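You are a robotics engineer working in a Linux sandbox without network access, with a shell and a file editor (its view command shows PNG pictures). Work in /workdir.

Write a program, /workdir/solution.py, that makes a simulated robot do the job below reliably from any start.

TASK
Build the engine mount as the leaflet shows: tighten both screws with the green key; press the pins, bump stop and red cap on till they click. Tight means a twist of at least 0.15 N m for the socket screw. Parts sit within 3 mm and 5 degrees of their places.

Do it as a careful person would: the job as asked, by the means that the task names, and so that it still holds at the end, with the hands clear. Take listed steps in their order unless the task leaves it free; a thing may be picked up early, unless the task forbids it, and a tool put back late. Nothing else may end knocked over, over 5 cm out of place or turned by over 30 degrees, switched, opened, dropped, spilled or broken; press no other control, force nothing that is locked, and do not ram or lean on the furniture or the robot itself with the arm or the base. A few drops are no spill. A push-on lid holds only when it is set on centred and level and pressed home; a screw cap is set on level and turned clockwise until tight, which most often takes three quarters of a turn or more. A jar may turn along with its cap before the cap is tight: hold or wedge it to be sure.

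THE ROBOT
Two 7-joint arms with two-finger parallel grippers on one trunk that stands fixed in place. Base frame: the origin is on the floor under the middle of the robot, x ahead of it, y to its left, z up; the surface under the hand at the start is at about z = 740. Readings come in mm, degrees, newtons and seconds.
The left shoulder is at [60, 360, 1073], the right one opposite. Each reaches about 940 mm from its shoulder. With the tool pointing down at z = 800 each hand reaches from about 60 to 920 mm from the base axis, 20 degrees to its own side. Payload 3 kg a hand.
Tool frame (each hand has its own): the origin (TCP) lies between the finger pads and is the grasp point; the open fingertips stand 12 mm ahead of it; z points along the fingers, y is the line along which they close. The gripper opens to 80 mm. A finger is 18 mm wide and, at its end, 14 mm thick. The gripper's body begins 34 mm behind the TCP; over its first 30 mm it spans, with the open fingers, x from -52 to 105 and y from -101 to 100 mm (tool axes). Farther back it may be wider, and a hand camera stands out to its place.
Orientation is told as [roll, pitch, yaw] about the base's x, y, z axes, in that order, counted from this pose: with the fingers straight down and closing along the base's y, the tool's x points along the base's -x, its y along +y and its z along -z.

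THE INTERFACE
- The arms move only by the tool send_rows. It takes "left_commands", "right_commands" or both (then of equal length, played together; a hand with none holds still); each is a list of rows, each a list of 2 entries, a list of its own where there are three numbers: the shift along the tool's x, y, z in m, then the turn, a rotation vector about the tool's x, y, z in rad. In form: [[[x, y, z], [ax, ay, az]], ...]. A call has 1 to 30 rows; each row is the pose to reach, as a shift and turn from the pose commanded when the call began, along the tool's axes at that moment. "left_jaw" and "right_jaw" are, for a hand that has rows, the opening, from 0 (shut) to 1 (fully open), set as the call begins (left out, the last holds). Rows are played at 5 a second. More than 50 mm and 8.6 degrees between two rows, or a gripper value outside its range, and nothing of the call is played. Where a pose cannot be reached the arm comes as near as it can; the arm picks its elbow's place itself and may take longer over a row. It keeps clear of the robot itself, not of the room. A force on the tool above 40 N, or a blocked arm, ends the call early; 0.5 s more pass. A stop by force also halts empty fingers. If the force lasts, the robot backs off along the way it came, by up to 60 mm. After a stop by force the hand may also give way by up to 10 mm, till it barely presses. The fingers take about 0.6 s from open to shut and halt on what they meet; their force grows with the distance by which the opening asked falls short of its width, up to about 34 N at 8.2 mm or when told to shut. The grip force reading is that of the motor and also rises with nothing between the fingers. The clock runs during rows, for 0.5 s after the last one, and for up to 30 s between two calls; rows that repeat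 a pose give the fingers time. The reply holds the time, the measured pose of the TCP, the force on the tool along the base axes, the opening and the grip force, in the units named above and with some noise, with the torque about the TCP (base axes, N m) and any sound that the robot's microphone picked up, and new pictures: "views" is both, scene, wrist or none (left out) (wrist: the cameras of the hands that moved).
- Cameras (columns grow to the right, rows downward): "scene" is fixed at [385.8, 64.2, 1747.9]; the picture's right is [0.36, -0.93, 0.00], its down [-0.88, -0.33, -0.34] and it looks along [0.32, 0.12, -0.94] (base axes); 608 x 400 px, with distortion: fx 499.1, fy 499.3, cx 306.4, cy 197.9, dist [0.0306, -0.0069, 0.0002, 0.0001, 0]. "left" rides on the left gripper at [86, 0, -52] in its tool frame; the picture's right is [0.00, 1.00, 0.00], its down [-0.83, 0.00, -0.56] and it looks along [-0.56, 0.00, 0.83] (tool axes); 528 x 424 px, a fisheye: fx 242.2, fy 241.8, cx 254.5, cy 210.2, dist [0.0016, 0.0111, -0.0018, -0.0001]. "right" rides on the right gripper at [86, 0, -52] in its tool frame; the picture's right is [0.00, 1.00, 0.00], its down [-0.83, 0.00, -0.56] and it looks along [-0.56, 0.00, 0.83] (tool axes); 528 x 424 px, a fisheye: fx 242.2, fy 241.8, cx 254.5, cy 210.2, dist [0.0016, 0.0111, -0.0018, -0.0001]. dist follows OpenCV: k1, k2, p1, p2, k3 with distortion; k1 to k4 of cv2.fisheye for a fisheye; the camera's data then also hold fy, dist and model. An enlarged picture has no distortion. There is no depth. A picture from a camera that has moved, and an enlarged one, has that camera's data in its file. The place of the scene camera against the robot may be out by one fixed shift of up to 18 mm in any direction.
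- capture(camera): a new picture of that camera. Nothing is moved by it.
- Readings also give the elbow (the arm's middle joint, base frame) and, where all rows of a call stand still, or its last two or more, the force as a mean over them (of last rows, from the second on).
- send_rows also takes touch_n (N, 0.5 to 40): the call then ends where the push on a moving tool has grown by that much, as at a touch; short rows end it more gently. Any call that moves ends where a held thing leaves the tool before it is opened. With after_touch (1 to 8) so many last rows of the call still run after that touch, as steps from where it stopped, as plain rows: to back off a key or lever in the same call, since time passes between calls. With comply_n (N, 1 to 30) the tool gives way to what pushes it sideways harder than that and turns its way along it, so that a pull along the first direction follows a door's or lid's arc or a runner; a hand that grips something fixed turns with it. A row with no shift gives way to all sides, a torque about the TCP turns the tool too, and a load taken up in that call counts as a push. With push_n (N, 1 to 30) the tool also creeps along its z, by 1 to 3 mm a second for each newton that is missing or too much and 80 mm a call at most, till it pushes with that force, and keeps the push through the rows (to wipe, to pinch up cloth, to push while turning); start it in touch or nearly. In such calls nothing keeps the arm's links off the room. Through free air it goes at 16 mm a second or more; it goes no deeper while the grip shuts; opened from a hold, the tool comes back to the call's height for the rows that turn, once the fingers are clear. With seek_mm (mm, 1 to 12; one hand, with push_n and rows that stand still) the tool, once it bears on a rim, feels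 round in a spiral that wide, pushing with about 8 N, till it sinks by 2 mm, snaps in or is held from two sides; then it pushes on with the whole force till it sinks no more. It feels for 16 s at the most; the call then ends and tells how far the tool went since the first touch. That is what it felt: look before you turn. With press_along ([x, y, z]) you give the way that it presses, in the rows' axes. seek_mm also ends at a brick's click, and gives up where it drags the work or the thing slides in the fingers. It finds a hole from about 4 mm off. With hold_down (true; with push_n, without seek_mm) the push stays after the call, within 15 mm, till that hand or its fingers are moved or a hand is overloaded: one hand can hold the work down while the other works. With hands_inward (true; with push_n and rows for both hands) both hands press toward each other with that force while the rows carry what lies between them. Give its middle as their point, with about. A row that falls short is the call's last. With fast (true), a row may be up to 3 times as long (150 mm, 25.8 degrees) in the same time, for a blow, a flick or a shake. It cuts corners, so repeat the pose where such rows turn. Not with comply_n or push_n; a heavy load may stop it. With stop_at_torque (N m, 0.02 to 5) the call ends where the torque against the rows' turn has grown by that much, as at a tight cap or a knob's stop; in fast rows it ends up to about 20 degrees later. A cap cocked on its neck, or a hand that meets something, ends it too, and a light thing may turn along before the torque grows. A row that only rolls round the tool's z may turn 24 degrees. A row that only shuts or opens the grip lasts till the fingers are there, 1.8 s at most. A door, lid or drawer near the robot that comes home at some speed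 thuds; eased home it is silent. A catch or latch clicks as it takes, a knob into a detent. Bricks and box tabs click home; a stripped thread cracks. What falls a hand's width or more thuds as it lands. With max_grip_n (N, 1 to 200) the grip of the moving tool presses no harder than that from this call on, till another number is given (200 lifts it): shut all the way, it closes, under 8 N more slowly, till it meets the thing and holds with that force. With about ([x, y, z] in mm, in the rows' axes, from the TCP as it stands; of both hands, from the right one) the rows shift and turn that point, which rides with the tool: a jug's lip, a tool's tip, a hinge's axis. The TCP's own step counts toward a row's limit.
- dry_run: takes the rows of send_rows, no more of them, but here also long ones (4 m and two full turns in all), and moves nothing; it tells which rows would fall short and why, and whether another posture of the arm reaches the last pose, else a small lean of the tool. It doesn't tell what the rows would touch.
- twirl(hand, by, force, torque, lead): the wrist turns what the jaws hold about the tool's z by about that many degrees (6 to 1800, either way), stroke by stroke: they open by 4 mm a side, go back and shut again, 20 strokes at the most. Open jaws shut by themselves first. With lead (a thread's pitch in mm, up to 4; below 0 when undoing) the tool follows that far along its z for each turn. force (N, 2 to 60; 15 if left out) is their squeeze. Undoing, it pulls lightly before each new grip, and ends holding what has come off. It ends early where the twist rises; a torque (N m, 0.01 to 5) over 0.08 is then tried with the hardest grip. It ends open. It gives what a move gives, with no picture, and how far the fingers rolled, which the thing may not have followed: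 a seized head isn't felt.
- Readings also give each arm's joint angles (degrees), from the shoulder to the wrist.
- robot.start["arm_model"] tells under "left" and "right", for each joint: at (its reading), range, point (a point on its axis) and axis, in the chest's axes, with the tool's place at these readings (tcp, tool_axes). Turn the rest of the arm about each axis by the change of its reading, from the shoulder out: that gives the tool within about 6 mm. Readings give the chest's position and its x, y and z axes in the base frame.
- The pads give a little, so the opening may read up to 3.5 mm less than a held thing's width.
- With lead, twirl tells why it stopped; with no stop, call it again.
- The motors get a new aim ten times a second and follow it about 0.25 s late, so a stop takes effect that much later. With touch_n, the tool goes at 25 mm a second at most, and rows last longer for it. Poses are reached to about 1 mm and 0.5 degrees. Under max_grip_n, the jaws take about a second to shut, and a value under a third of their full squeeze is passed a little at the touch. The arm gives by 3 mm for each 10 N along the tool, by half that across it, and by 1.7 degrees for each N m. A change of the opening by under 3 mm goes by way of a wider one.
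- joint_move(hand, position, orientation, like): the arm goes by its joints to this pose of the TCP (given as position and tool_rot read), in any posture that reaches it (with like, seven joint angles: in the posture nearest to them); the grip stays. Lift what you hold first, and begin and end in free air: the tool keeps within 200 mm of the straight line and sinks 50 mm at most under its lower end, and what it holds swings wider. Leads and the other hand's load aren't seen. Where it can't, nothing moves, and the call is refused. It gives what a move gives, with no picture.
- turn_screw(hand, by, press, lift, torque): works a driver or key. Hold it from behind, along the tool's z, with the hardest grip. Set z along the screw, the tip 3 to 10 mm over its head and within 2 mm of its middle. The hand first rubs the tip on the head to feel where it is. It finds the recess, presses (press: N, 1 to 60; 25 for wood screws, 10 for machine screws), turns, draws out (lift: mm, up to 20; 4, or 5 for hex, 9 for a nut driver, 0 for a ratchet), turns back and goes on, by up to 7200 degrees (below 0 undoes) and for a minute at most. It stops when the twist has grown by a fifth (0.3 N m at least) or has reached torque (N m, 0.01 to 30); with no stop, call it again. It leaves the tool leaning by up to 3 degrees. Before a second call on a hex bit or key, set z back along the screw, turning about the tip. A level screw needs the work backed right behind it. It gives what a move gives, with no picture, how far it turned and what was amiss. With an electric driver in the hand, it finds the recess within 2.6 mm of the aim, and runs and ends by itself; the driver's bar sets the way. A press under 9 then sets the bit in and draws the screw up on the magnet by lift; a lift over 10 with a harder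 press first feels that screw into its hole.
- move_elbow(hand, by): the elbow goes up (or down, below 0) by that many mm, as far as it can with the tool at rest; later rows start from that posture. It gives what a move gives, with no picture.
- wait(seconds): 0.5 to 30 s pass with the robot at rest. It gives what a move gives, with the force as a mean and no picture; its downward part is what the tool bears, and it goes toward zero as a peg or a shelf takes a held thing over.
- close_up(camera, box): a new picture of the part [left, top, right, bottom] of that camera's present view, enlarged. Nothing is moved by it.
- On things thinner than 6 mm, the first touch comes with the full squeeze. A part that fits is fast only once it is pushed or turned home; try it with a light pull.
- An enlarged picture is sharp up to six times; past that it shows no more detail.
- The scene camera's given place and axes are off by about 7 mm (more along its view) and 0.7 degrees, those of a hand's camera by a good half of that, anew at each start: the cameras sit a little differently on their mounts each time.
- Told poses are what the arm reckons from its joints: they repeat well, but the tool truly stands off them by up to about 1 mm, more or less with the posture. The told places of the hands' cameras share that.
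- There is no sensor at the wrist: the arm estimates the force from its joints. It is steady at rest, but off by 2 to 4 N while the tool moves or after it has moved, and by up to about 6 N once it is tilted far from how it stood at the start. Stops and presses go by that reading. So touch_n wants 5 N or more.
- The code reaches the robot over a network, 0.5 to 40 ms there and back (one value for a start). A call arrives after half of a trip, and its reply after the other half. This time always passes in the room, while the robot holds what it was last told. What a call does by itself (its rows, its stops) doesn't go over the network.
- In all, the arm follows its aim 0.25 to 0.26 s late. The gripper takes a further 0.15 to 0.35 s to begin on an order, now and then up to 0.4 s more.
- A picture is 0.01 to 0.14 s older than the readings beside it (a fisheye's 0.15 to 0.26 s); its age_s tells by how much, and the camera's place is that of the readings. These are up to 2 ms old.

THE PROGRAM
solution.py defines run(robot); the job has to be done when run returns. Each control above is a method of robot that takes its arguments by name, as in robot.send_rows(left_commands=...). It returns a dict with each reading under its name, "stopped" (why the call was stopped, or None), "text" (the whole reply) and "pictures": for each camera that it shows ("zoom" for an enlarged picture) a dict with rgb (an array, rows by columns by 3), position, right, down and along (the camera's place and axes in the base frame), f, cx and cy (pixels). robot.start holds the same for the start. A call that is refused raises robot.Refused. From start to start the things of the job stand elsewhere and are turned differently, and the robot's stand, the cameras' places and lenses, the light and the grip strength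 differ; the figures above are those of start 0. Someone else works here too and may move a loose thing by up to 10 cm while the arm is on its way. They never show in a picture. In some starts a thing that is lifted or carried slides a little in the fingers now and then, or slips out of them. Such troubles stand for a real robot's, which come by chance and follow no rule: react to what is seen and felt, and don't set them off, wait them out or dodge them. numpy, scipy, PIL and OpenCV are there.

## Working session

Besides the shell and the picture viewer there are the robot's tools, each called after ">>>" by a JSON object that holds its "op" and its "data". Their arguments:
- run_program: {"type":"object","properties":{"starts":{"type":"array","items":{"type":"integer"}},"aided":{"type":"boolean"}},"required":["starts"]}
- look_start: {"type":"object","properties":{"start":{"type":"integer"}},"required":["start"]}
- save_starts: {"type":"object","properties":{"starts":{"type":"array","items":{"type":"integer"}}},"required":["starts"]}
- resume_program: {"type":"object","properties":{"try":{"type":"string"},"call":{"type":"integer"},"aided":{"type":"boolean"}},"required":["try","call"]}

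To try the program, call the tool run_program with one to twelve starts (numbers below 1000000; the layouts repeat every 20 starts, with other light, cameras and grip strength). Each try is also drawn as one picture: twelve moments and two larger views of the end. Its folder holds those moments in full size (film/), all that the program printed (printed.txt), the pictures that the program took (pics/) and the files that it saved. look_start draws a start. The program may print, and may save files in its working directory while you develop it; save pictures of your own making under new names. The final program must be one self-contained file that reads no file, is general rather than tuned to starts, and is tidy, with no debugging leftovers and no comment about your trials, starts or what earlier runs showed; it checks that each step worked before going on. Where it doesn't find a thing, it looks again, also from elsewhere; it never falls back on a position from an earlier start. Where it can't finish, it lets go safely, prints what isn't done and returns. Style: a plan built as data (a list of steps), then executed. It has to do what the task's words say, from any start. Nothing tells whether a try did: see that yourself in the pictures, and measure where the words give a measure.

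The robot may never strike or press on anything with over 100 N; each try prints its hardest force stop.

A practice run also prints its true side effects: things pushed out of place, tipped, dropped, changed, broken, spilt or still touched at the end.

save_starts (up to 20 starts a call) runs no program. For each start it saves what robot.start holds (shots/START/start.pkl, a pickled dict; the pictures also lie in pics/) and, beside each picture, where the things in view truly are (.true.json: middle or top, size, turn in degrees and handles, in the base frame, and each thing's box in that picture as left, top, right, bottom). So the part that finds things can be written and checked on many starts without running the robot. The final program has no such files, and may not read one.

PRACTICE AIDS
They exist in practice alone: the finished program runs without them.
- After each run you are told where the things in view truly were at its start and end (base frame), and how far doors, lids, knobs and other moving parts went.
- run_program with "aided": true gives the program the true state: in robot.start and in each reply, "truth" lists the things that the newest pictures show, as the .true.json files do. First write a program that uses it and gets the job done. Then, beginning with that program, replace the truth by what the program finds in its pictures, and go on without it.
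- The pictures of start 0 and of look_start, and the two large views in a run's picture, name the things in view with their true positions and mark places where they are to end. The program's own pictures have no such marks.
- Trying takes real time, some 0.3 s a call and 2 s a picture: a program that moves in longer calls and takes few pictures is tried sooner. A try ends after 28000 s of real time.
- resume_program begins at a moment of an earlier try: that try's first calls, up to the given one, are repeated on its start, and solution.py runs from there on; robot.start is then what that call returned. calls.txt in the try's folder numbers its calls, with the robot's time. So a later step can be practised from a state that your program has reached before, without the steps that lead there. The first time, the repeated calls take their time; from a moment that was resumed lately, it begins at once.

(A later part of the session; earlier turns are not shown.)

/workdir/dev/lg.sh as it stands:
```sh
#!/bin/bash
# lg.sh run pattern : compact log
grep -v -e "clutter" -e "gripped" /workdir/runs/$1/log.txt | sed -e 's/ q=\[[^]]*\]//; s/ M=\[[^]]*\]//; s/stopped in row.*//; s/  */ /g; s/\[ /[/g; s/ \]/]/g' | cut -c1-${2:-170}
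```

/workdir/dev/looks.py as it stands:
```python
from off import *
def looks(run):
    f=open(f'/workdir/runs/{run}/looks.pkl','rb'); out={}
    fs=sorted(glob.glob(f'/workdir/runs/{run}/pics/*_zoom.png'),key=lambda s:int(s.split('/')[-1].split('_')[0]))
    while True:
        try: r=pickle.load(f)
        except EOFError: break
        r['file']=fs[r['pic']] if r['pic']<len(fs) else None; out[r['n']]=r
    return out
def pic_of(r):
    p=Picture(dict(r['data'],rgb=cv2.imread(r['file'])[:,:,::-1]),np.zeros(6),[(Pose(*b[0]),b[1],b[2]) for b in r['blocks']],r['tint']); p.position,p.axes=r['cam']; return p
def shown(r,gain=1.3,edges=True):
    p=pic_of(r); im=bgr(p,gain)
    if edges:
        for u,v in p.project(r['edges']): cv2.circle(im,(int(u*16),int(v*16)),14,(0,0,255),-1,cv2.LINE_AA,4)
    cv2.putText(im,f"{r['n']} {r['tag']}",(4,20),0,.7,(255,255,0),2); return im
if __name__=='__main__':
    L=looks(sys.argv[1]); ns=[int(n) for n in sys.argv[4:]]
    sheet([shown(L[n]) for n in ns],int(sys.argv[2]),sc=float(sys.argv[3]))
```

```bash
cd /workdir && cat src/45_plan.py src/30_shapes.py
```

```text
# ---------------------------------------------------------------- choosing how to hold things

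HEADINGS = np.arange(-90.0, 480.0, 10.0)


def hand_points(opening):
    """Points on the hand's underside, in the tool's frame."""
    half = opening / 2
    finger = [(x, half + y, z) for x in (-8.8, -4.4, 0, 4.4, 8.8) for z, back in ((12, 14), (3, 14.5), (-6, 15))
              for y in np.linspace(0, back, 4)]
    finger += [(x, half + y, z) for x in (-10, -5, 0, 5, 10) for y, z in ((18, -11), (22, -17), (26, -22))]
    palm = [(x, y, z) for x, z in ((0, -34), (9, -34), (19, -34), (25, -42), (31, -50), (32, -65), (32, -85))
            for y in np.arange(2, 104, 5)]
    box = [(x, y, z) for x, z in ((-28, -41), (-36, -41), (-44, -41), (-53, -41), (-53, -55), (-53, -70), (-53, -85))
           for y in (2, 8, 14, 21)]
    camera = [(x, y, z) for x, z in ((42, -62), (54, -60), (66, -57), (76, -52), (87, -46), (97, -56), (106, -68))
              for y in (3, 9, 16)]
    wrist = [(55 * np.cos(angle), 55 * np.sin(angle), z) for angle in np.linspace(0.1, 3.0, 12) for z in (-100, -130)]
    one_side = np.array(finger + palm + [(-x, y, z) for x, y, z in palm if x] + box + camera + wrist)
    return np.vstack([one_side, one_side * [1, -1, 1]])


def travel_height(kind, grip, lean):
    """The TCP's height at which a held thing passes over all others."""
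    return TABLE + 110 + max(grip.point(lean)[2] + kind.peg, 30)


@dataclass
class Bench:
    """What stands on the table: known things, the heights of anything else, and where the bare table shows.

    wall is the y of the wall at its right end; misses are the TCPs and headings at which a grasp has failed.
    """
    wall: float
    things: list = field(default_factory=list)
    misses: list = field(default_factory=list)
    clutter: np.ndarray = None
    bare: np.ndarray = None

    def clearance(self, points, without=()):
        """How far these points keep from everything; a gap above something counts threefold."""
        room = 3 * (points[..., 2] - TABLE - self.clutter[cell_of(points)])
        for thing in self.things:
            if thing not in without:
                near = ((np.linalg.norm(points[..., :2] - thing.pose.position[:2], axis=-1) < thing.kind.radius + 15)
                        & (points[..., 2] < thing.pose.position[2] + thing.kind.height + 5))
                room[near] = np.minimum(room[near], thing.clearance(points[near]))
        return room

    def low_way(self, path, points):
        """A path of (x, y, z, heading, lean) with heights at which these points of the tool's frame pass just clear."""
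        points = points @ tool_axes(path[:, 3], path[:, 4]).transpose(0, 2, 1)
        on_table = TABLE - points[..., 2].min(1)
        points = points + np.column_stack([path[:, :2], on_table])[:, None]
        needed = on_table + 50
        for height in range(50, 110, 8):
            blocked = self.clearance(points + (height - 20) * UP).min(1) < 8
            needed[blocked] = on_table[blocked] + height + 8
        needed[[0, -1]] = np.maximum(needed, path[:, 2])[[0, -1]]
        along = np.cumsum(np.linalg.norm(np.diff(path, axis=0, prepend=path[:1]) * [1, 1, 0, 2, 2], axis=1))
        heights = (needed - np.maximum(np.abs(along - along[:, None]) - 12, 0)).max(1)
        return np.column_stack([path[:, :2], heights, path[:, 3:]])

    def map_clutter(self, pictures):
        self.clutter, self.bare = clutter_map(pictures, self.things)

    def hiding(self, point, without=()):
        """The boxes of the things near a point, which may hide it."""
        return [block for thing in self.things for block in thing.blocks(-0.5)
                if thing not in without and np.linalg.norm((thing.pose.position - point)[:2]) < thing.kind.radius + 110]

    def free_spots(self, thing, near):
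        """Places on the bare table with room for a thing, well apart; those nearest to a point come first."""
        room = CELL * ndimage.distance_transform_edt(self.bare)[::8, ::8]
        cells = CELLS[::8, ::8]
        for other in self.things:
            if other is not thing:
                room = np.minimum(room, other.clearance(cells) - 12)
        cells = cells[(room > thing.kind.size + 15) & (cells[..., 0] > 590) & (cells[..., 0] < 860)]
        while len(cells):
            spot = cells[np.linalg.norm((cells - near)[:, :2], axis=1).argmin()]
            cells = cells[np.linalg.norm(cells - spot, axis=1) > 45]
            for turn in range(0, max(thing.kind.period, 1), 60):
                yield Pose(spot, spin(thing.pose.yaw + turn))


@dataclass
class Stance:
    """A way to hold a thing at a place, and its worth: from 0 (barely possible) to 1 (with room to spare)."""
    side: str
    lean: float
    grip: Grip
    heading: float
    worth: float


def rate(bench, side, thing, tcps, headings, lean, opening, without=(), sweep=0, reserve=1.0):
    """The worth of each heading for a hand that holds a thing from these TCPs and then turns clockwise by sweep.

    reserve scales the least comfort and room that will do.
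    """
    rise = np.linspace(0, TABLE + 110 + thing.kind.peg - thing.pose.position[2], 3).clip(0)[:, None, None] * UP
    turns = np.linspace(0, sweep, 1 + sweep // 15)
    comfort = np.min([ease(side, tcps + rise, headings - turn, lean, bench.wall) for turn in turns], axis=(0, 1))
    within = (comfort > 0.2 * reserve) & (tcps[:, 1] * np.sign(SHOULDER[side][1]) > -200)
    room = np.zeros(len(headings))
    if within.any():
        points = np.concatenate([hand_points(opening - 6 * (turn < sweep))
                                 @ tool_axes(headings[within] - turn, lean).transpose(0, 2, 1)
                                 for turn in turns], axis=1) + tcps[within, None]
        room[within] = bench.clearance(points, without).min(1)
    merits = np.minimum([(comfort - 0.2 * reserve) / 1.6, (room - 1.5 * reserve) / 4.5], 1)
    worth = 0.65 * merits.min(0) + 0.26 * merits.mean(0) + 0.02 * comfort + 0.002 * np.minimum(room, 15)
    for tcp, heading in bench.misses:
        worth[(np.linalg.norm(tcps - tcp, axis=1) < 15) & (np.abs(wrap(headings - heading, 180)) < 25)] *= 0.4
    return np.where(merits.min(0) > 0, worth, 0)


def stances(bench, thing, play, without=(), period=360, sweep=0):
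    """For each hand, lean and grip, the best heading to hold a thing where it is, with so much play a finger."""
    best = {}
    for side, grip, lean in ((side, grip, lean) for side in SHOULDER for grip in thing.kind.grips for lean in grip.leans):
        headings = thing.pose.yaw + grip.turn + period * np.arange(-4, 5) if thing.kind.period else HEADINGS
        worths = rate(bench, side, thing, grip.tcp(thing.pose, headings, lean), headings, lean, grip.width + 2 * play,
                      without, sweep)
        if worths.max() > 0:
            best[side, lean, grip] = Stance(side, lean, grip, headings[worths.argmax()], worths.max())
    return best


def ways_to_take(bench, thing, without=()):
    return stances(bench, thing, 4, [thing, *without])


def ways_to_set(bench, side, goal, held, width, heading, sweep=0, reserve=1.0):
    """The headings, round about this one, that set a thing so held upright as the goal stands, and their worths."""
    lean, headings = upright_lean(held), heading + np.arange(-360, 361, 10)
    if goal.kind.period:
        turn = goal.pose.yaw - bearing(tool_axes(heading, lean) @ held.axes[:, 0])
        period = 360 if goal.kind is KEY else goal.kind.period
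        headings = heading + wrap(turn, period) + period * np.arange(-2, 3)
    tcps = goal.pose.position - tool_axes(headings, lean) @ held.position
    return headings, rate(bench, side, goal, tcps, headings, lean, width + 5, (), sweep, reserve)


@dataclass
class Transfer:
    """A thing's way to a goal with one hand and grip; the fingers let it go so far short of the goal."""
    worth: float = -1
    thing: Thing = None
    goal: Pose = None
    pick: Stance = None
    place: Stance = None
    short: float = 0


def best_transfer(thing, goal, picks, places):
    pairs = [(picks[key], places[key]) for key in picks if key in places]
    transfers = [Transfer(min(pick.worth, place.worth) + 0.2 * (pick.worth + place.worth) - 0.006 * abs(pick.lean - 20)
                          - pick.grip.drawback, thing, goal, pick, place) for pick, place in pairs]
    return max(transfers, key=lambda transfer: transfer.worth, default=Transfer())


def best_stopover(bench, thing, picks, spots, onward=None):
    """The best transfer of a thing to one of these spots; onward are the stances to which it has to go from there."""
    best = Transfer()
    for spot in itertools.islice(spots, 30 if picks else 0):
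        there = ways_to_take(bench, Thing(thing.kind, spot), [thing])
        transfer = best_transfer(thing, spot, picks, there)
        enough = min(0.8, max(pick.worth for pick in picks.values()) - 0.1)
        if onward is not None:
            transfer.worth = min(transfer.worth, best_transfer(thing, spot, there, onward).worth)
            enough = min(enough, max(place.worth for place in onward.values()) - 0.1)
        best = max(best, transfer, key=lambda transfer: transfer.worth)
        if best.worth > enough:
            break
    return best


def stroke_range(side, tcp, lean):
    """The headings between which a hand turns freely at this place, at most 135 degrees apart."""
    headings = np.arange(-90.0, 480.0, 3.0)
    comfort = np.minimum(ease(side, tcp, headings, lean), ease(side, tcp + 18 * UP, headings, lean))
    for count in range(46, 23, -1):
        least = np.lib.stride_tricks.sliding_window_view(comfort, count).min(1)
        if least.max() > 0.8:
            break
    return headings[least.argmax()], headings[least.argmax() + count - 1], least.max()


# ---------------------------------------------------------------- the things
# Each thing has its origin in the middle of the face that it rests on; x runs across a long thing, y along it.

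POSTS = np.array([[0, 45, 0], [0, -45, 0]], float)
POST_TOP = 72.0
BOLTS = np.array([[x, y, 13.3] for x in (-43, 43) for y in (-106, 106)], float)
TRAY_HOLES = np.array([[x, y, 16] for x in (-24, 24) for y in (-44, 0, 44)], float)
PIN_HOLES = np.array([[-53, 48, 13], [-53, -48, 13]], float)
STOP_HOLE = np.array([-53, 16, 13], float)
STUD = np.array([-53, -18, 13], float)
STAND_TOP = 28.0
HANDLE = 86.0
SOCKET_DEPTH = 5.5
THREAD_PITCH = 1.25


def round_shape(radius, sign=0):
    return lambda eye: circle((0, 0, 0), radius, sign)


def fixture_shape(eye):
    return np.vstack([circle(bolt, 2.2, 1) for bolt in BOLTS])


def finger_shape(eye):
    """The faces of the shut fingers' pads that the hand's camera sees, in the tool's frame."""
    return np.vstack([line((8.8, -8.25, -4), (8.8, -8.25, 9), pitch=0.5), line((8.8, 8.25, -4), (8.8, 8.25, 9), pitch=0.5)])


def tray_shape(eye):
    return rectangle((-40, -60), (40, 60), 16)


def stand_shape(eye):
    return rectangle((-16, -16), (16, 16), STAND_TOP, pitch=1.0)


def post_shape(eye):
    return np.vstack([circle((0, 0, 0), 6.0), circle((0, 0, 0), 4.25)])


def stud_shape(eye):
    return circle((0, 0, 0), 3.5)


def faces(eye, way=1):
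    """Whether a thing's upper face (or with -1 its lower face) shows well from this place."""
    return way * eye[2] > 0.4 * np.linalg.norm(eye)


def ring_shape(eye):
    rim = silhouette([lathed([(18.6, 0), (19.7, 1), (19.7, 8.6), (18.4, 10)])], eye, 1)
    return np.vstack([rim, circle((0, 0, 10), 8.3)]) if faces(eye) else rim


def bush_shape(eye):
    rim = silhouette([lathed([(13.1, 0), (14, 0.9), (14, 31.1), (13.1, 32)])], eye, pitch=1.5)
    return np.vstack([circle((0, 0, 32), 12.7, 1), circle((0, 0, 32), 9.2, -1), rim[rim[:, 2] < 30]]) if faces(eye) else rim


def arm_shape(eye):
    deck = [line((-71, -60, 13), (-22, -60, 13)), line((-22, 60, 13), (-71, 60, 13)), line((-71, 60, 13), (-71, -60, 13))]
    deck = np.vstack(deck + [circle(hole, 5.1) for hole in (*PIN_HOLES, STOP_HOLE)])
    for post in POSTS:
        deck = deck[~behind_cylinder(deck, eye, 22.5, 0, 32, post[:2])]
    return np.vstack([deck] + [circle(post + 32 * UP, radius) for post in POSTS for radius in (16, 21)])


def plate_shape(eye):
    corners = np.array(list(itertools.product((-19, 19), (-66, 66), (0, 5))), float)
    return np.vstack([silhouette([corners], eye, pitch=2.0)] + [circle(post + 5 * UP, 5.2) for post in POSTS])


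def pegged(profile, length, eye, sign, pitch):
    """The silhouette of a turned body with a peg under it."""
    return silhouette([lathed(profile), lathed([(3.3, -length), (4, 0.7 - length), (4, 0)])], eye, sign, pitch)


def hole_shape(eye):
    return np.vstack([circle((0, 0, 0), 5.2), circle((0, 0, -1), 4.2)])


def bore_shape(eye):
    """A post's bore, as it shows through the plate's hole."""
    return circle((0, 0, -5.7), 3.55)


def screw_shape(eye):
    edges = pegged([(6.4, 0), (6.4, 7.6), (6.0, 8)], 12, eye, 1, 0.5)
    edges[np.abs(edges[:, 2] - 0.5) < 0.6, 6] = 0
    top = [circle((0, 0, 7.8), 6.2, 0, eye, 60), circle((0, 0, 8), 3.7, 1), circle((0, 0, 8), 3.7, 1, eye, 60)]
    return np.vstack([edges, *top]) if faces(eye) else edges


def head_shape(eye):
    edges = screw_shape(eye)
    return edges[edges[:, 2] >= 0]


def pin_shape(eye):
    edges = pegged([(6.5, 0), (6.5, 12.7), (3, 19)], 10, eye, 0, 0.7)
    return np.vstack([edges, circle((0, 0, 19), 3.0)]) if faces(eye) else edges


def stop_shape(eye):
    return pegged([(13, 0), (13, 10.5), (9, 18.7), (5, 20.8)], 10, eye, 0, 1.0)


def cap_shape(eye):
    edges = silhouette([lathed([(7, 0), (7.5, 0.5), (7.5, 18.2), (5, 21)])], eye, 0, 0.7)
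    return np.vstack([edges, circle((0, 0, 0), 4.2, -1)]) if faces(eye, -1) else edges


HANDLE_BODY = (CUBE[:, None] * [3.6, 29.25, 4.6]
               + 5.4 * unit(np.array(list(itertools.product((-1, 0, 1), repeat=3))) + 1e-9)).reshape(-1, 3)
SHAFT_BODY = np.array([(radius * np.sin(angle), radius * np.cos(angle), z - HANDLE) for angle in np.radians(range(0, 360, 60))
                       for radius, z in ((2.9, 0), (3.35, 0.6), (3.35, HANDLE))])


def handle_shape(eye):
    """The key's handle, about its middle."""
    return silhouette([HANDLE_BODY], eye, 0, 1.5)


def tip_shape(eye):
    """The end of the key's shaft, about the middle of the handle."""
    edges = silhouette([SHAFT_BODY], eye, 1, 0.3)
    return edges[edges[:, 2] < 5 - HANDLE]


def key_shape(eye):
    edges = silhouette([HANDLE_BODY + HANDLE * UP, SHAFT_BODY + HANDLE * UP], eye)
    edges[:, 6] = edges[:, 2] < HANDLE - 11
    return edges


@dataclass
class Body:
    """An upright prism: a rectangle of these half sizes, grown by a radius. Its top's colour helps to find it."""
    top: float
    half: tuple = (0, 0)
    radius: float = 0
    centre: tuple = (0, 0)
    colour: str = None
    hole: float = 0
    low: float = 0

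    def distance(self, points):
        beyond = np.abs(points[..., :2] - self.centre) - self.half
        return np.linalg.norm(np.maximum(beyond, 0), axis=-1) + np.minimum(beyond.max(-1), 0) - self.radius


@dataclass(frozen=True)
class Grip:
    """A way to hold a thing, in its frame.

    width is the gap between the fingers, tip the height of their ends, turn the hand's heading and place the TCP's.
    The thing may turn out narrower by slack.
    """
    width: float
    tip: float
    turn: float = 0
    drawback: float = 0
    place: tuple = (0, 0)
    leans: range = range(-10, 50, 5)
    slack: float = 5

    def point(self, lean):
        """Where the TCP is."""
        return at_height(self.place, self.tip + 12 * np.cos(np.radians(lean)) + 8.8 * abs(np.sin(np.radians(lean))))

    def tcp(self, pose, heading, lean):
        """The TCP's place on a thing at this pose; a hand that leans far grips with the lowest corner of its pads."""
        corner = tool_axes(heading, lean) @ [-8.8, 0, 12] * [1, 1, 0]
        return pose.outward(self.point(lean)) - corner * (lean > 36)


@dataclass(eq=False)
class Kind:
    """period is the turn after which it looks the same (0 if it is round); peg is how far it reaches below its origin.

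    waist is where on its axis it is gripped after a fall, and rests are the tilts at which it then comes to rest.
    A fallen thing has a kind of its own, and inner is its true pose in that kind's frame.
    """
    name: str
    shape: object
    bodies: list
    period: int = 0
    grips: tuple = ()
    peg: float = 0
    waist: float = 0
    rests: tuple = (0,)
    inner: Pose = None

    @property
    def height(self):
        return max(body.top for body in self.bodies)

    @property
    def radius(self):
        return max(np.linalg.norm(np.abs(body.centre) + body.half) + body.radius for body in self.bodies)

    @property
    def size(self):
        """How far it reaches from its middle, however it lies."""
        return max(self.radius, 0.7 * self.height)


FIXTURE = Kind("fixture", fixture_shape, [
    Body(12, (52, 115)), Body(20, (28, 85)), Body(20, (21, 97)), *(Body(20, (41, 12), centre=(0, y)) for y in (-69.5, 69.5)),
    *(Body(12, (4, 112), centre=(x, 0), colour="blue") for x in (-47, 47)),
    *(Body(12, (48, 7), centre=(0, y), colour="blue") for y in (-106, 106)),
    *(Body(POST_TOP, radius=7, centre=post[:2]) for post in POSTS)], 180)
TRAY = Kind("tray", tray_shape, [Body(16, (40, 60), colour="grey"), Body(6, (12, 82))], 180)
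STAND = Kind("key stand", stand_shape, [Body(STAND_TOP, (16, 16)), Body(6, (12, 38))], 180)
KEY = Kind("key", key_shape, [Body(96, (6, 32), 3, colour="green", low=76), Body(76, radius=3.5)], 180,
           tuple(Grip(70, 71.7, turn, leans=range(-40, -15, 5)) for turn in (0, 180)), waist=HANDLE, rests=(0, 90))
RING = Kind("ring", ring_shape, [Body(10, radius=20, colour="grey", hole=8)], 0, (Grip(40, 2), Grip(40, 4.5, 0, 0.3)), waist=5)
BUSH = Kind("bush", bush_shape, [Body(32, radius=14, colour="grey", hole=7)], 0, (Grip(28, 14), Grip(28, 22, 0, 0.3)),
            waist=20, rests=(0, 90))
ARM = Kind("cast arm", arm_shape, [
    *(Body(32, radius=22, centre=post[:2], colour="grey", hole=15) for post in POSTS), Body(28, (10, 24)),
    Body(13, (24.5, 60), centre=(-46.5, 0), colour="grey"), Body(13, (12, 30), centre=(-20, 0)),
    Body(29, radius=4, centre=STUD[:2])], 360, (
    *(Grip(20, 15.5, turn, leans=range(-10, 40, 5)) for turn in (90, 270)),
    # Round an eye the hand reaches farther; one fingertip rests on the deck, so that the arm can't sag.
    *(Grip(44, 13.1, 45 * way, 0.35, (-4.6, -49.6 * way), range(20, 40, 5)) for way in (1, -1))), waist=22)
PLATE = Kind("plate", plate_shape, [Body(5, (19, 66), colour="yellow"), Body(17, (7, 20))], 180,
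             (Grip(40, 7), Grip(14, 7, 90), Grip(40, 7, 180), Grip(14, 7, 270)), waist=13)
SCREW = Kind("screw", screw_shape, [Body(8, radius=6.5)], 0, (Grip(13, 1),), 12, 5, (0, 35, 74, 180))
PIN = Kind("pin", pin_shape, [Body(19, radius=6.5)], 0, (Grip(13, 3),), 10, 8, (0, 35, 90))
STOP = Kind("bump stop", stop_shape, [Body(15, radius=13, colour="orange"), Body(21, radius=9)], 0, (Grip(26, 2),),
            10, 7, (0, 45, 90, 116, 150, 180))
CAP = Kind("cap", cap_shape, [Body(15, radius=7.5, colour="red"), Body(21, radius=7.5)], 0,
           (Grip(15, 6), Grip(15, 11, 0, 0.3)), waist=15, rests=(0, 90, 180))
PARTS = (ARM, PLATE, RING, BUSH, CAP, STOP, SCREW, PIN)


@dataclass(eq=False)
class Thing:
    kind: Kind
    pose: Pose

    def clearance(self, points):
        """How far these points keep from it; a gap above it counts threefold."""
        local = self.pose.inward(points)
        return np.min([np.maximum(body.distance(local), 3 * (local[..., 2] - body.top))
                       for body in self.kind.bodies], axis=0)

    def blocks(self, margin=0.0):
        """Its bodies as boxes."""
        spans = [(body, np.add(body.half, body.radius + margin)) for body in self.kind.bodies]
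        return [(self.pose, np.append(body.centre - span, body.low - margin), np.append(body.centre + span, body.top + margin))
                for body, span in spans]

    def rim(self):
        """Points round the tops of its bodies."""
        ways = np.array([spin(angle)[:2, 0] for angle in range(5, 360, 15)])
        return self.pose.outward([[*(body.centre + np.sign(way) * body.half + body.radius * way), body.top]
                                  for body in self.kind.bodies for way in ways])

    def underside(self):
        """Points all over the bottoms of its bodies."""
        return np.vstack([pose.outward(np.mgrid[low[0]:high[0]:8j, low[1]:high[1]:12j, :1].reshape(3, -1).T + (low[2] - self.kind.peg) * UP)
                          for pose, low, high in self.blocks()])

    def lowest(self):
        """The height of its lowest point."""
        edges = self.kind.shape(self.pose.inward(self.pose.position + [900, 0, 0]))
        return min(self.pose.outward(edges[:, :3])[:, 2].min(), self.pose.position[2])

    def frame(self, margin):
        """The corners of the box round it."""
        return np.vstack([pose.outward(list(itertools.product(*zip(low, high)))) for pose, low, high in self.blocks(margin)])
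```

```bash
cd /workdir && cat dev/t44.py; cat dev/e25.py; cat dev/off.py; for r in 72 82 76 77 85; do echo == $r; dev/lg.sh 040_start$r 210 | grep -E "TROUBLE|turnover|seek|DROPPED" | tail -n 400 | awk '/DROPPED/{buf=""} {buf=buf"\n"$0} END{print buf}' | head -9; done
```

```text
from looks import *
job=state('039_start82',3); L=looks('039_start82')
job.bench.things=[t for t in job.bench.things if not (t.kind is BUSH and t.pose.position[0]>800)]
thing=Thing(BUSH,Pose(*L[23]['pose'])); fallen=as_it_lies(thing); job.bench.things.append(fallen)
print(fallen.pose.position,fallen.pose.yaw,fallen.kind.period,[ (g.width,g.tip,g.turn) for g in fallen.kind.grips], job.bench.wall)
for g in (*fallen.kind.grips,*rough_grips(fallen)):
  R=[]
  for lean in range(-35,70,5):
    H=fallen.pose.yaw+g.turn+360*np.arange(-1,2); tcp=g.tcp(fallen.pose,H,lean)
    e=ease('left',tcp,H,lean); r=job.bench.clearance(hand_points(g.width+8)@tool_axes(H,lean).transpose(0,2,1)+tcp[:,None],[fallen]).min(1)
    if e.max()>0: R.append(f'{lean}:{e.max():.1f}/{r[0]:.0f}')
  if R: print(round(g.width),g.tip,g.turn,round(fallen.pose.yaw+g.turn),*R)
im=np.dstack([np.clip(job.bench.clutter*2,0,255),job.bench.bare*90,np.max([t.clearance(CELLS)<=0 for t in job.bench.things],axis=0)*255]).astype(np.uint8)[::-1,::-1]
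sheet([shown(L[23]),im[:,200:700]],2)
CHANCE={'ring':.1,'bush':.35,'cast arm':.4,'plate':.6,'screw':.45,'key':.7,'pin':.45,'bump stop':.7,'cap':.6}
ARMED=[False]; RNG=[None]; JOB=[None]
plain_follow=Hand.follow
def follow(hand,path,step=40.0,turn=7.0,rest=1,**o):
    if hand.load and ARMED[0] and step==12 and turn==4:
        ARMED[0]=False; rng=RNG[0]; kind=hand.load.kind
        if rng.random()<CHANCE[kind.name]:
            P=paced(np.vstack([hand.stance,path]),12,4); k=int(rng.uniform(0.03,.9)*len(P))+1
            plain_follow(hand,P[:k],12.1,4.1,0); at=hand.load_pose.position
            plain_follow(hand,P[k:k+6],12.1,4.1,2,opening=hand.hold.width+7)
            hand.move(at_height(hand.aim,TABLE+230)); hand.grip(0,5)
            hand.look(hand.aim+CUBE*[400,400,0]-240*UP)
            T=[(np.round(t['centre']).astype(int).tolist(),t.get('tilt')) for t in TRUTH[0] or [] if TRUE_NAME[kind.name] in t['name'] and 'centre' in t and 'leaf' not in t['name']]
            note('== DROPPED',kind.name,'at',at.round(),T); return True
    return plain_follow(hand,path,step,turn,rest,**o)
Hand.follow=follow
def try_key(job):
    hand=job.key_holder() or job.take_key(); screw=job.fitted['screw 1']
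    _,high,_=stroke_range(hand.side,screw.pose.outward((HANDLE+2)*UP),hand.lean)
    job.convey(hand,screw.pose.outward(25*UP),high-30,hand.lean)
PLAN[12:14]=[Step('key 1',try_key),Step('key 2',try_key)]
plain_carry_out=Job.carry_out
def carry_out(job,step):
    ARMED[0]=step.name not in ('key 2','put the key back'); return plain_carry_out(job,step)
Job.carry_out=carry_out
def run(robot):
    job=Job(Counted(robot)); RNG[0]=np.random.default_rng(int(abs(job.hands['left'].tcp).sum()*100)+SEED)
    import builtins; say=builtins.print
    builtins.print=lambda *a,**k: say(*a,**k) if 'slipped out' not in str(a[0]) else None
    steps(job)
SEED=1
from view import *
exec(open('/workdir/dev/devtools.py').read())
import core
def note(*a,**k): print(*(fmt(x) for x in a))
core.note=note
def state(run,n): return restore(f'/workdir/runs/{run}/state{n}.pkl',None)
== 72

[1016] == DROPPED screw at [730. 175. 785.] [([748, 151, 746], 89), ([818, 35, 822], 0)]
[1016] TROUBLE the screw slipped out of the fingers
[1052] seek screw [744.5 153. 750.] 0.80 [747.04 152.56 746.39] 88.04 135.38 740.00 #107
[1052] turnover screw 0.86 <l c135 t5 w13 tip3 turn0 0.99> <l c0 t5 w13 tip3 turn0 0.98> 0 (array([705., 150., 740.]), False)
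[1105] seek screw [704.98 150.8 750.] 0.78 [698.12 150.91 746.39] 89.06 -0.46 740.00 #111
[1105] turnover screw 0.87 <l c180 t10 w13 tip3 turn180 0.99> <l c180 t10 w13 tip3 turn180 0.99> 0 (array([729., 114., 740.]), False)
[1157] seek screw [729.81 113.73 750.] 0.78 [725.82 113.89 746.39] 89.02 -0.76 740.00 #115
[1157] turnover screw 0.87 <l c179 t10 w13 tip3 turn180 0.99> <l c180 t10 w13 tip3 turn180 0.99> 0 (array([681., 114., 740.]), False)
== 82

[487] == DROPPED pin at [721. -321. 802.] [([714, -429, 761], 0), ([697, -278, 747], 90)]
[487] TROUBLE the pin slipped out of the fingers
[522] seek pin [692. -279. 750.] 0
[531] seek pin [779. -385.5 750.] 0.39 [771.65 -377.28 748.21] 58.96 -144.91 740.00 #70
[537] seek pin [978.5 -276. 750.] 0.58 [965.83 -266.35 758.6] 105.78 -57.54 748.91 #71
[547] seek pin [900.5 -52.5 750.] 0.47 [910.79 -63.92 748.54] 55.62 17.22 740.00 #72
[556] seek pin [551. -112.5 750.] 0
[566] seek pin [930.5 -64.5 750.] 0.45 [941.32 -85.16 762.17] 50.52 -8.60 753.18 #73
== 76

[504] == DROPPED key at [855. -278. 790.] [([846, -245, 758], 89)]
[504] TROUBLE the key slipped out of the fingers
[539] seek key [804.5 -259.5 750.] 0.86 [892.86 -249.77 755.87] 88.58 176.14 742.51 #71
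[539] turnover key 0.40 <r c251 t15 w24 tip1.5 turn75 0.97> <r c75 t15 w24 tip1.5 turn75 0.68> 0 (array([688. , -186. , 741.11]), False)
[553] TROUBLE the key was stopped on its way down
[611] seek key [692. 112.5 750.] 0.91 [623.08 130.89 745.47] 87.05 -15.22 740.00 #75
[611] turnover key 0.58 <l c270 t30 w64 tip1.5 turn285 0.99> <l c285 t30 w64 tip1.5 turn285 0.93> 0 (array([856. , 114. , 741.22]), False)
[663] seek key [857.18 113.9 751.22] 0.86 [753.78 94.03 747.38] 88.67 14.60 740.00 #79
== 77

[846] == DROPPED key at [854. -286. 790.] [([915, -248, 787], 153)]
[846] TROUBLE the key slipped out of the fingers
[881] seek key [911. -235.5 750.] 0.60 [968.56 -160. 742.84] 84.53 -120.72 740.00 #110
[887] seek key [972.5 -295.5 750.] 0.63 [963.05 -157.99 747.86] 88.44 -117.71 740.00 #111
[896] seek key [869. -331.5 750.] 0.67 [962.81 -161.43 755.8] 93.77 -116.93 740.00 #112
[896] turnover key 0.42 <r c348 t30 w25 tip1.5 turn105 0.75> <r c105 t30 w25 tip1.5 turn105 0.98> 0 (array([688. , -162. , 741.28]), False)
[900] TROUBLE the key is no longer where it was
[936] seek key [905. -262.5 750.] 0
== 85

[760] == DROPPED key at [854. -309. 798.] [([889, -155, 788], 180)]
[760] TROUBLE the key slipped out of the fingers
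[795] seek key [884. -175.5 750.] 0.54 [962.12 -200.79 785.17] 113.62 171.08 740.00 #98
[804] seek key [867.5 -331.5 750.] 0
[810] seek key [959. -216. 750.] 0
[819] seek key [850.13 -254.73 750.] 0
[828] seek key [845.2 -222.74 750.] 0.56 [965.56 -207.77 755.85] 92.74 164.60 740.00 #99
[837] seek key [839.58 -193.77 750.] 0.59 [820.1 -140.85 803.55] 125.90 -11.77 740.00 #100
```

```bash
cd /workdir && cat dev/devtools.py; cat dev/t40.py; ls runs/040_start72 | head -40; cat dev/looks.py
```

```text
import pickle, time
np.set_printoptions(precision=2, suppress=True, linewidth=200)
def rep(h, tag=''):
    L=h.reply
    extra={k:v for k,v in L.items() if k not in('text','pictures','time_s','truth','chest position','chest axes') and not k.startswith(('left_','right_')) and v and 'allow' not in k}
    print(f"{tag} {h.side[0]} t={L['time_s']} p={h.tcp} e={np.round(h.tcp-h.aim,1)} r={np.round(Rotation.from_matrix(h.axes@h.aim_axes.T).as_rotvec(degrees=True),1)} F={h.force} M={h.reading('moment')} w={h.width} g={h.reading('finger_force')} q={np.round(h.reading('joint angles')).astype(int)}",extra or '')
def go(h,p,c,t,**kw):
    return h.follow(route(h.side,[*h.aim,h.heading,h.lean],[*p,c,t],-1e3),**kw)
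def things(r):
    t=r['truth']
    return t['things'] if isinstance(t,dict) else t
def cube(p,r): return np.array(p)+np.array(list(itertools.product([-1,1],repeat=3)))*r
def snap(pic,name,shape=None,pose=None,gain=1.3):
    im=np.clip(pic.rgb[:,:,::-1]*gain,0,255).astype(np.uint8).copy()
    if shape is not None:
        e=visible_edges(shape,pic,pose)
        for u,v in pic.project(pose.outward(e[:,:3])): cv2.circle(im,(int(u*16),int(v*16)),12,(0,0,255),-1,cv2.LINE_AA,4)
    cv2.imwrite(name+'.png',im)
import os, sys, io, traceback
SHOWN=[0]; NCALL=[0]; NPIC=[0]; TRUTH=[None]
def fmt(a):
    if isinstance(a,(float,np.floating)): return f'{a:.2f}'
    if isinstance(a,Stance): return f'<{a.side[0]} c{a.heading:.0f} t{a.lean:.0f} w{a.grip.width:.0f} tip{a.grip.tip} turn{a.grip.turn} {a.worth:.2f}>'
    return str(a)
def flat(p): return (p.position,p.axes)
TRUE_NAME={'ring':'ring','bush':'bush','cast arm':'mount arm','plate':'plate','screw':'screw','pin':'pin','bump stop':'bump','cap':'cap','key':'key'}
def middle(kind,pose):
    if kind.inner: kind,pose=KINDS[kind.name],pose.carrying(kind.inner)
    return pose.outward([-24.5*(kind is ARM),0,(kind.height-kind.peg)/2])
def note(*a,show=None,hand=None,text=False,bench=None,state=None):
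    s=' '.join(fmt(x) for x in a)
    if show is not None:
        SHOWN[0]+=1; p=show[0]; s+=f' #{SHOWN[0]}'
        rec=dict(n=SHOWN[0],tag=a[0],pic=NPIC[0]-1,call=NCALL[0],data={k:v for k,v in p.data.items() if k!='rgb'},cam=(p.position,p.axes),blocks=[(flat(b[0]),b[1],b[2]) for b in p.blocks],
                 tint=p.table_tint,pose=flat(show[2]),edges=show[2].outward(visible_edges(show[1],p,show[2])[:,:3]).astype(np.float32),truth=TRUTH[0])
        if state is not None:
            h=state; k=h.load.kind; rec.update(kind=k.name,tool=flat(h.tool),held=flat(h.held),grip=k.grips.index(h.hold) if h.hold in k.grips else 0,heading=h.heading,lean=h.lean,width=h.width,side=h.side,finger_offset=h.finger_offset)
            m=middle(k,h.load_pose); T=[t for t in TRUTH[0] or [] if TRUE_NAME[k.name] in t['name'] and 'centre' in t]
            if T:
                t=min(T,key=lambda t:np.linalg.norm(t['centre']-m)); s+=f" TRUE {(t['centre']-m)@spin(h.heading)} tilt {t.get('tilt')} vs {h.load_pose.tilt:.0f}"
        pickle.dump(rec,open('looks.pkl','ab'))
    if hand is not None:
        L=hand.reply; extra={k:v for k,v in L.items() if k not in('text','pictures','time_s','truth','chest position','chest axes','stopped') and not k.startswith(('left_','right_')) and v and 'allow' not in k}
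        s+=f" | p={hand.tcp} F={hand.force} M={hand.reading('moment')} w={hand.width} q={np.round(hand.reading('joint angles')).astype(int)} "+' '.join(f'{k[:30]}: {str(v)[:(400 if text else 40)]}' for k,v in extra.items())
    if bench is not None:
        im=np.dstack([np.clip(bench.clutter*2,0,255),bench.bare*90,np.max([t.clearance(CELLS)<=0 for t in bench.things],axis=0)*255]).astype(np.uint8)
        SHOWN[0]+=1; cv2.imwrite(f'v{SHOWN[0]:03d}_map.png',im[::-1,::-1])
    open('log.txt','a').write(f'[{NCALL[0]}] '+s+'\n')
class Counted:
    def __init__(s,r): s.r=r; s.start=r.start; s.Refused=r.Refused
    def __getattr__(s,n):
        f=getattr(s.r,n)
        def g(**k):
            NCALL[0]+=1; r=f(**k)
            if n=='close_up': NPIC[0]+=1; TRUTH[0]=things(r) if r.get('truth') else None
            for key in r:
                if ('sound' in key or 'hear' in key) and r[key]: note('SOUND',key,r[key])
            st=r.get('stopped')
            if st and not any(w in st for w in ('as much as was asked','bears again','amount asked')): note('STOP',st)
            return r
        return g
KINDS={k.name:k for k in (FIXTURE,TRAY,STAND,KEY,RING,BUSH,ARM,PLATE,SCREW,PIN,STOP,CAP)}
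def save(job,name):
    def plain(o,memo):
        if isinstance(o,Kind): return ('@kind',o.name)
        if isinstance(o,Counted): return ('@robot',)
        if type(o).__name__ in ('Job','Hand','Thing','Pose','Bench','Grip','Stance'):
            if id(o) not in memo:
                memo[id(o)]=m=['@obj',type(o).__name__,None]; m[2]={k:plain(v,memo) for k,v in o.__dict__.items()}
            return memo[id(o)]
        if isinstance(o,collections.defaultdict): return ('@dd',)
        if isinstance(o,dict): return {k:plain(v,memo) for k,v in o.items() if k!='pictures'}
        if isinstance(o,list): return [plain(v,memo) for v in o]
        return o
    pickle.dump((plain(job,{}),NCALL[0]),open(name,'wb'))
def restore(name,robot):
    memo={}
    def real(o):
        if isinstance(o,tuple) and len(o) and isinstance(o[0],str) and o[0]=='@kind': return KINDS[o[1]]
        if isinstance(o,tuple) and len(o) and isinstance(o[0],str) and o[0]=='@dd': return collections.defaultdict(list)
        if isinstance(o,tuple) and len(o) and isinstance(o[0],str) and o[0]=='@robot': return robot
        if isinstance(o,list) and len(o) and isinstance(o[0],str) and o[0]=='@obj':
            if id(o) not in memo:
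                memo[id(o)]=x=object.__new__(globals()[o[1]]); x.__dict__.update({k:real(v) for k,v in o[2].items()})
            return memo[id(o)]
        if isinstance(o,dict): return {k:real(v) for k,v in o.items()}
        if isinstance(o,list): return [real(v) for v in o]
        return o
    j,NCALL[0]=pickle.load(open(name,'rb')); return real(j)
def steps(job,first=0,last=99):
    for i,step in list(enumerate(PLAN))[first:last]:
        if i: save(job,f'state{i}.pkl')
        note('== STEP',i,step.name,'t',max(h.reply['time_s'] for h in job.hands.values()),'cpu',round(time.process_time()),time.strftime('%H:%M:%S'))
        try:
            if not job.carry_out(step): print('FAILED',i,step.name); note('FAILED'); break
        except Exception:
            note(traceback.format_exc()); print(traceback.format_exc()[-600:]); return
    else: save(job,f'state{i+1}.pkl')
    if last==99: job.withdraw()
    note('== END')
from looks import *
job=state('037_start44',5); L=looks('037_start44')
job.bench.things=[t for t in job.bench.things if not (t.kind is RING and t.pose.position[0]>850)]
thing=Thing(RING,Pose(*L[33]['pose'])); fallen=as_it_lies(thing); job.bench.things.append(fallen)
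print(fallen.pose.position,fallen.pose.yaw,fallen.kind.period,[ (g.width,g.tip,g.turn) for g in fallen.kind.grips])
print([fmt(s) for s in ways_to_take(job.bench,fallen).values()])
t=time.time(); tr=job.turnover(thing,fallen); print(tr.worth,fmt(tr.pick),fmt(tr.place),tr.short,time.time()-t)
print([fmt(s) for s in sorted(ways_to_take(job.bench,fallen).values(),key=lambda s:-s.worth)[:8]])
for side in SHOULDER:
  for lean in (0,10,20,30,40):
    H=np.arange(90,450,15.); tcp=fallen.kind.grips[-1].tcp(fallen.pose,H,lean) if 0 else Grip(40,6).tcp(fallen.pose,H,lean)
    e=ease(side,tcp,H,lean); r=job.bench.clearance(hand_points(48)@tool_axes(H,lean).transpose(0,2,1)+tcp[:,None],[fallen]).min(1)
    if e.max()>0: print(side,lean,' '.join(f'{h:.0f}:{a:.1f}/{b:.0f}' for h,a,b in zip(H,e,r) if a>0))
calls.txt
film
film.png
log.txt
looks.pkl
pics
printed.txt
solution.py
state1.pkl
state10.pkl
state11.pkl
state2.pkl
state3.pkl
state4.pkl
state5.pkl
state6.pkl
state7.pkl
state8.pkl
state9.pkl
v001_map.png
v031_map.png
v040_map.png
v051_map.png
v063_map.png
v066_map.png
v070_map.png
v073_map.png
v077_map.png
v081_map.png
v085_map.png
v089_map.png
v093_map.png
v102_map.png
v106_map.png
v110_map.png
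v114_map.png
v118_map.png
v122_map.png
v126_map.png
v130_map.png
from off import *
def looks(run):
    f=open(f'/workdir/runs/{run}/looks.pkl','rb'); out={}
    fs=sorted(glob.glob(f'/workdir/runs/{run}/pics/*_zoom.png'),key=lambda s:int(s.split('/')[-1].split('_')[0]))
    while True:
        try: r=pickle.load(f)
        except EOFError: break
        r['file']=fs[r['pic']] if r['pic']<len(fs) else None; out[r['n']]=r
    return out
def pic_of(r):
    p=Picture(dict(r['data'],rgb=cv2.imread(r['file'])[:,:,::-1]),np.zeros(6),[(Pose(*b[0]),b[1],b[2]) for b in r['blocks']],r['tint']); p.position,p.axes=r['cam']; return p
def shown(r,gain=1.3,edges=True):
    p=pic_of(r); im=bgr(p,gain)
    if edges:
        for u,v in p.project(r['edges']): cv2.circle(im,(int(u*16),int(v*16)),14,(0,0,255),-1,cv2.LINE_AA,4)
    cv2.putText(im,f"{r['n']} {r['tag']}",(4,20),0,.7,(255,255,0),2); return im
if __name__=='__main__':
    L=looks(sys.argv[1]); ns=[int(n) for n in sys.argv[4:]]
    sheet([shown(L[n]) for n in ns],int(sys.argv[2]),sc=float(sys.argv[3]))
```

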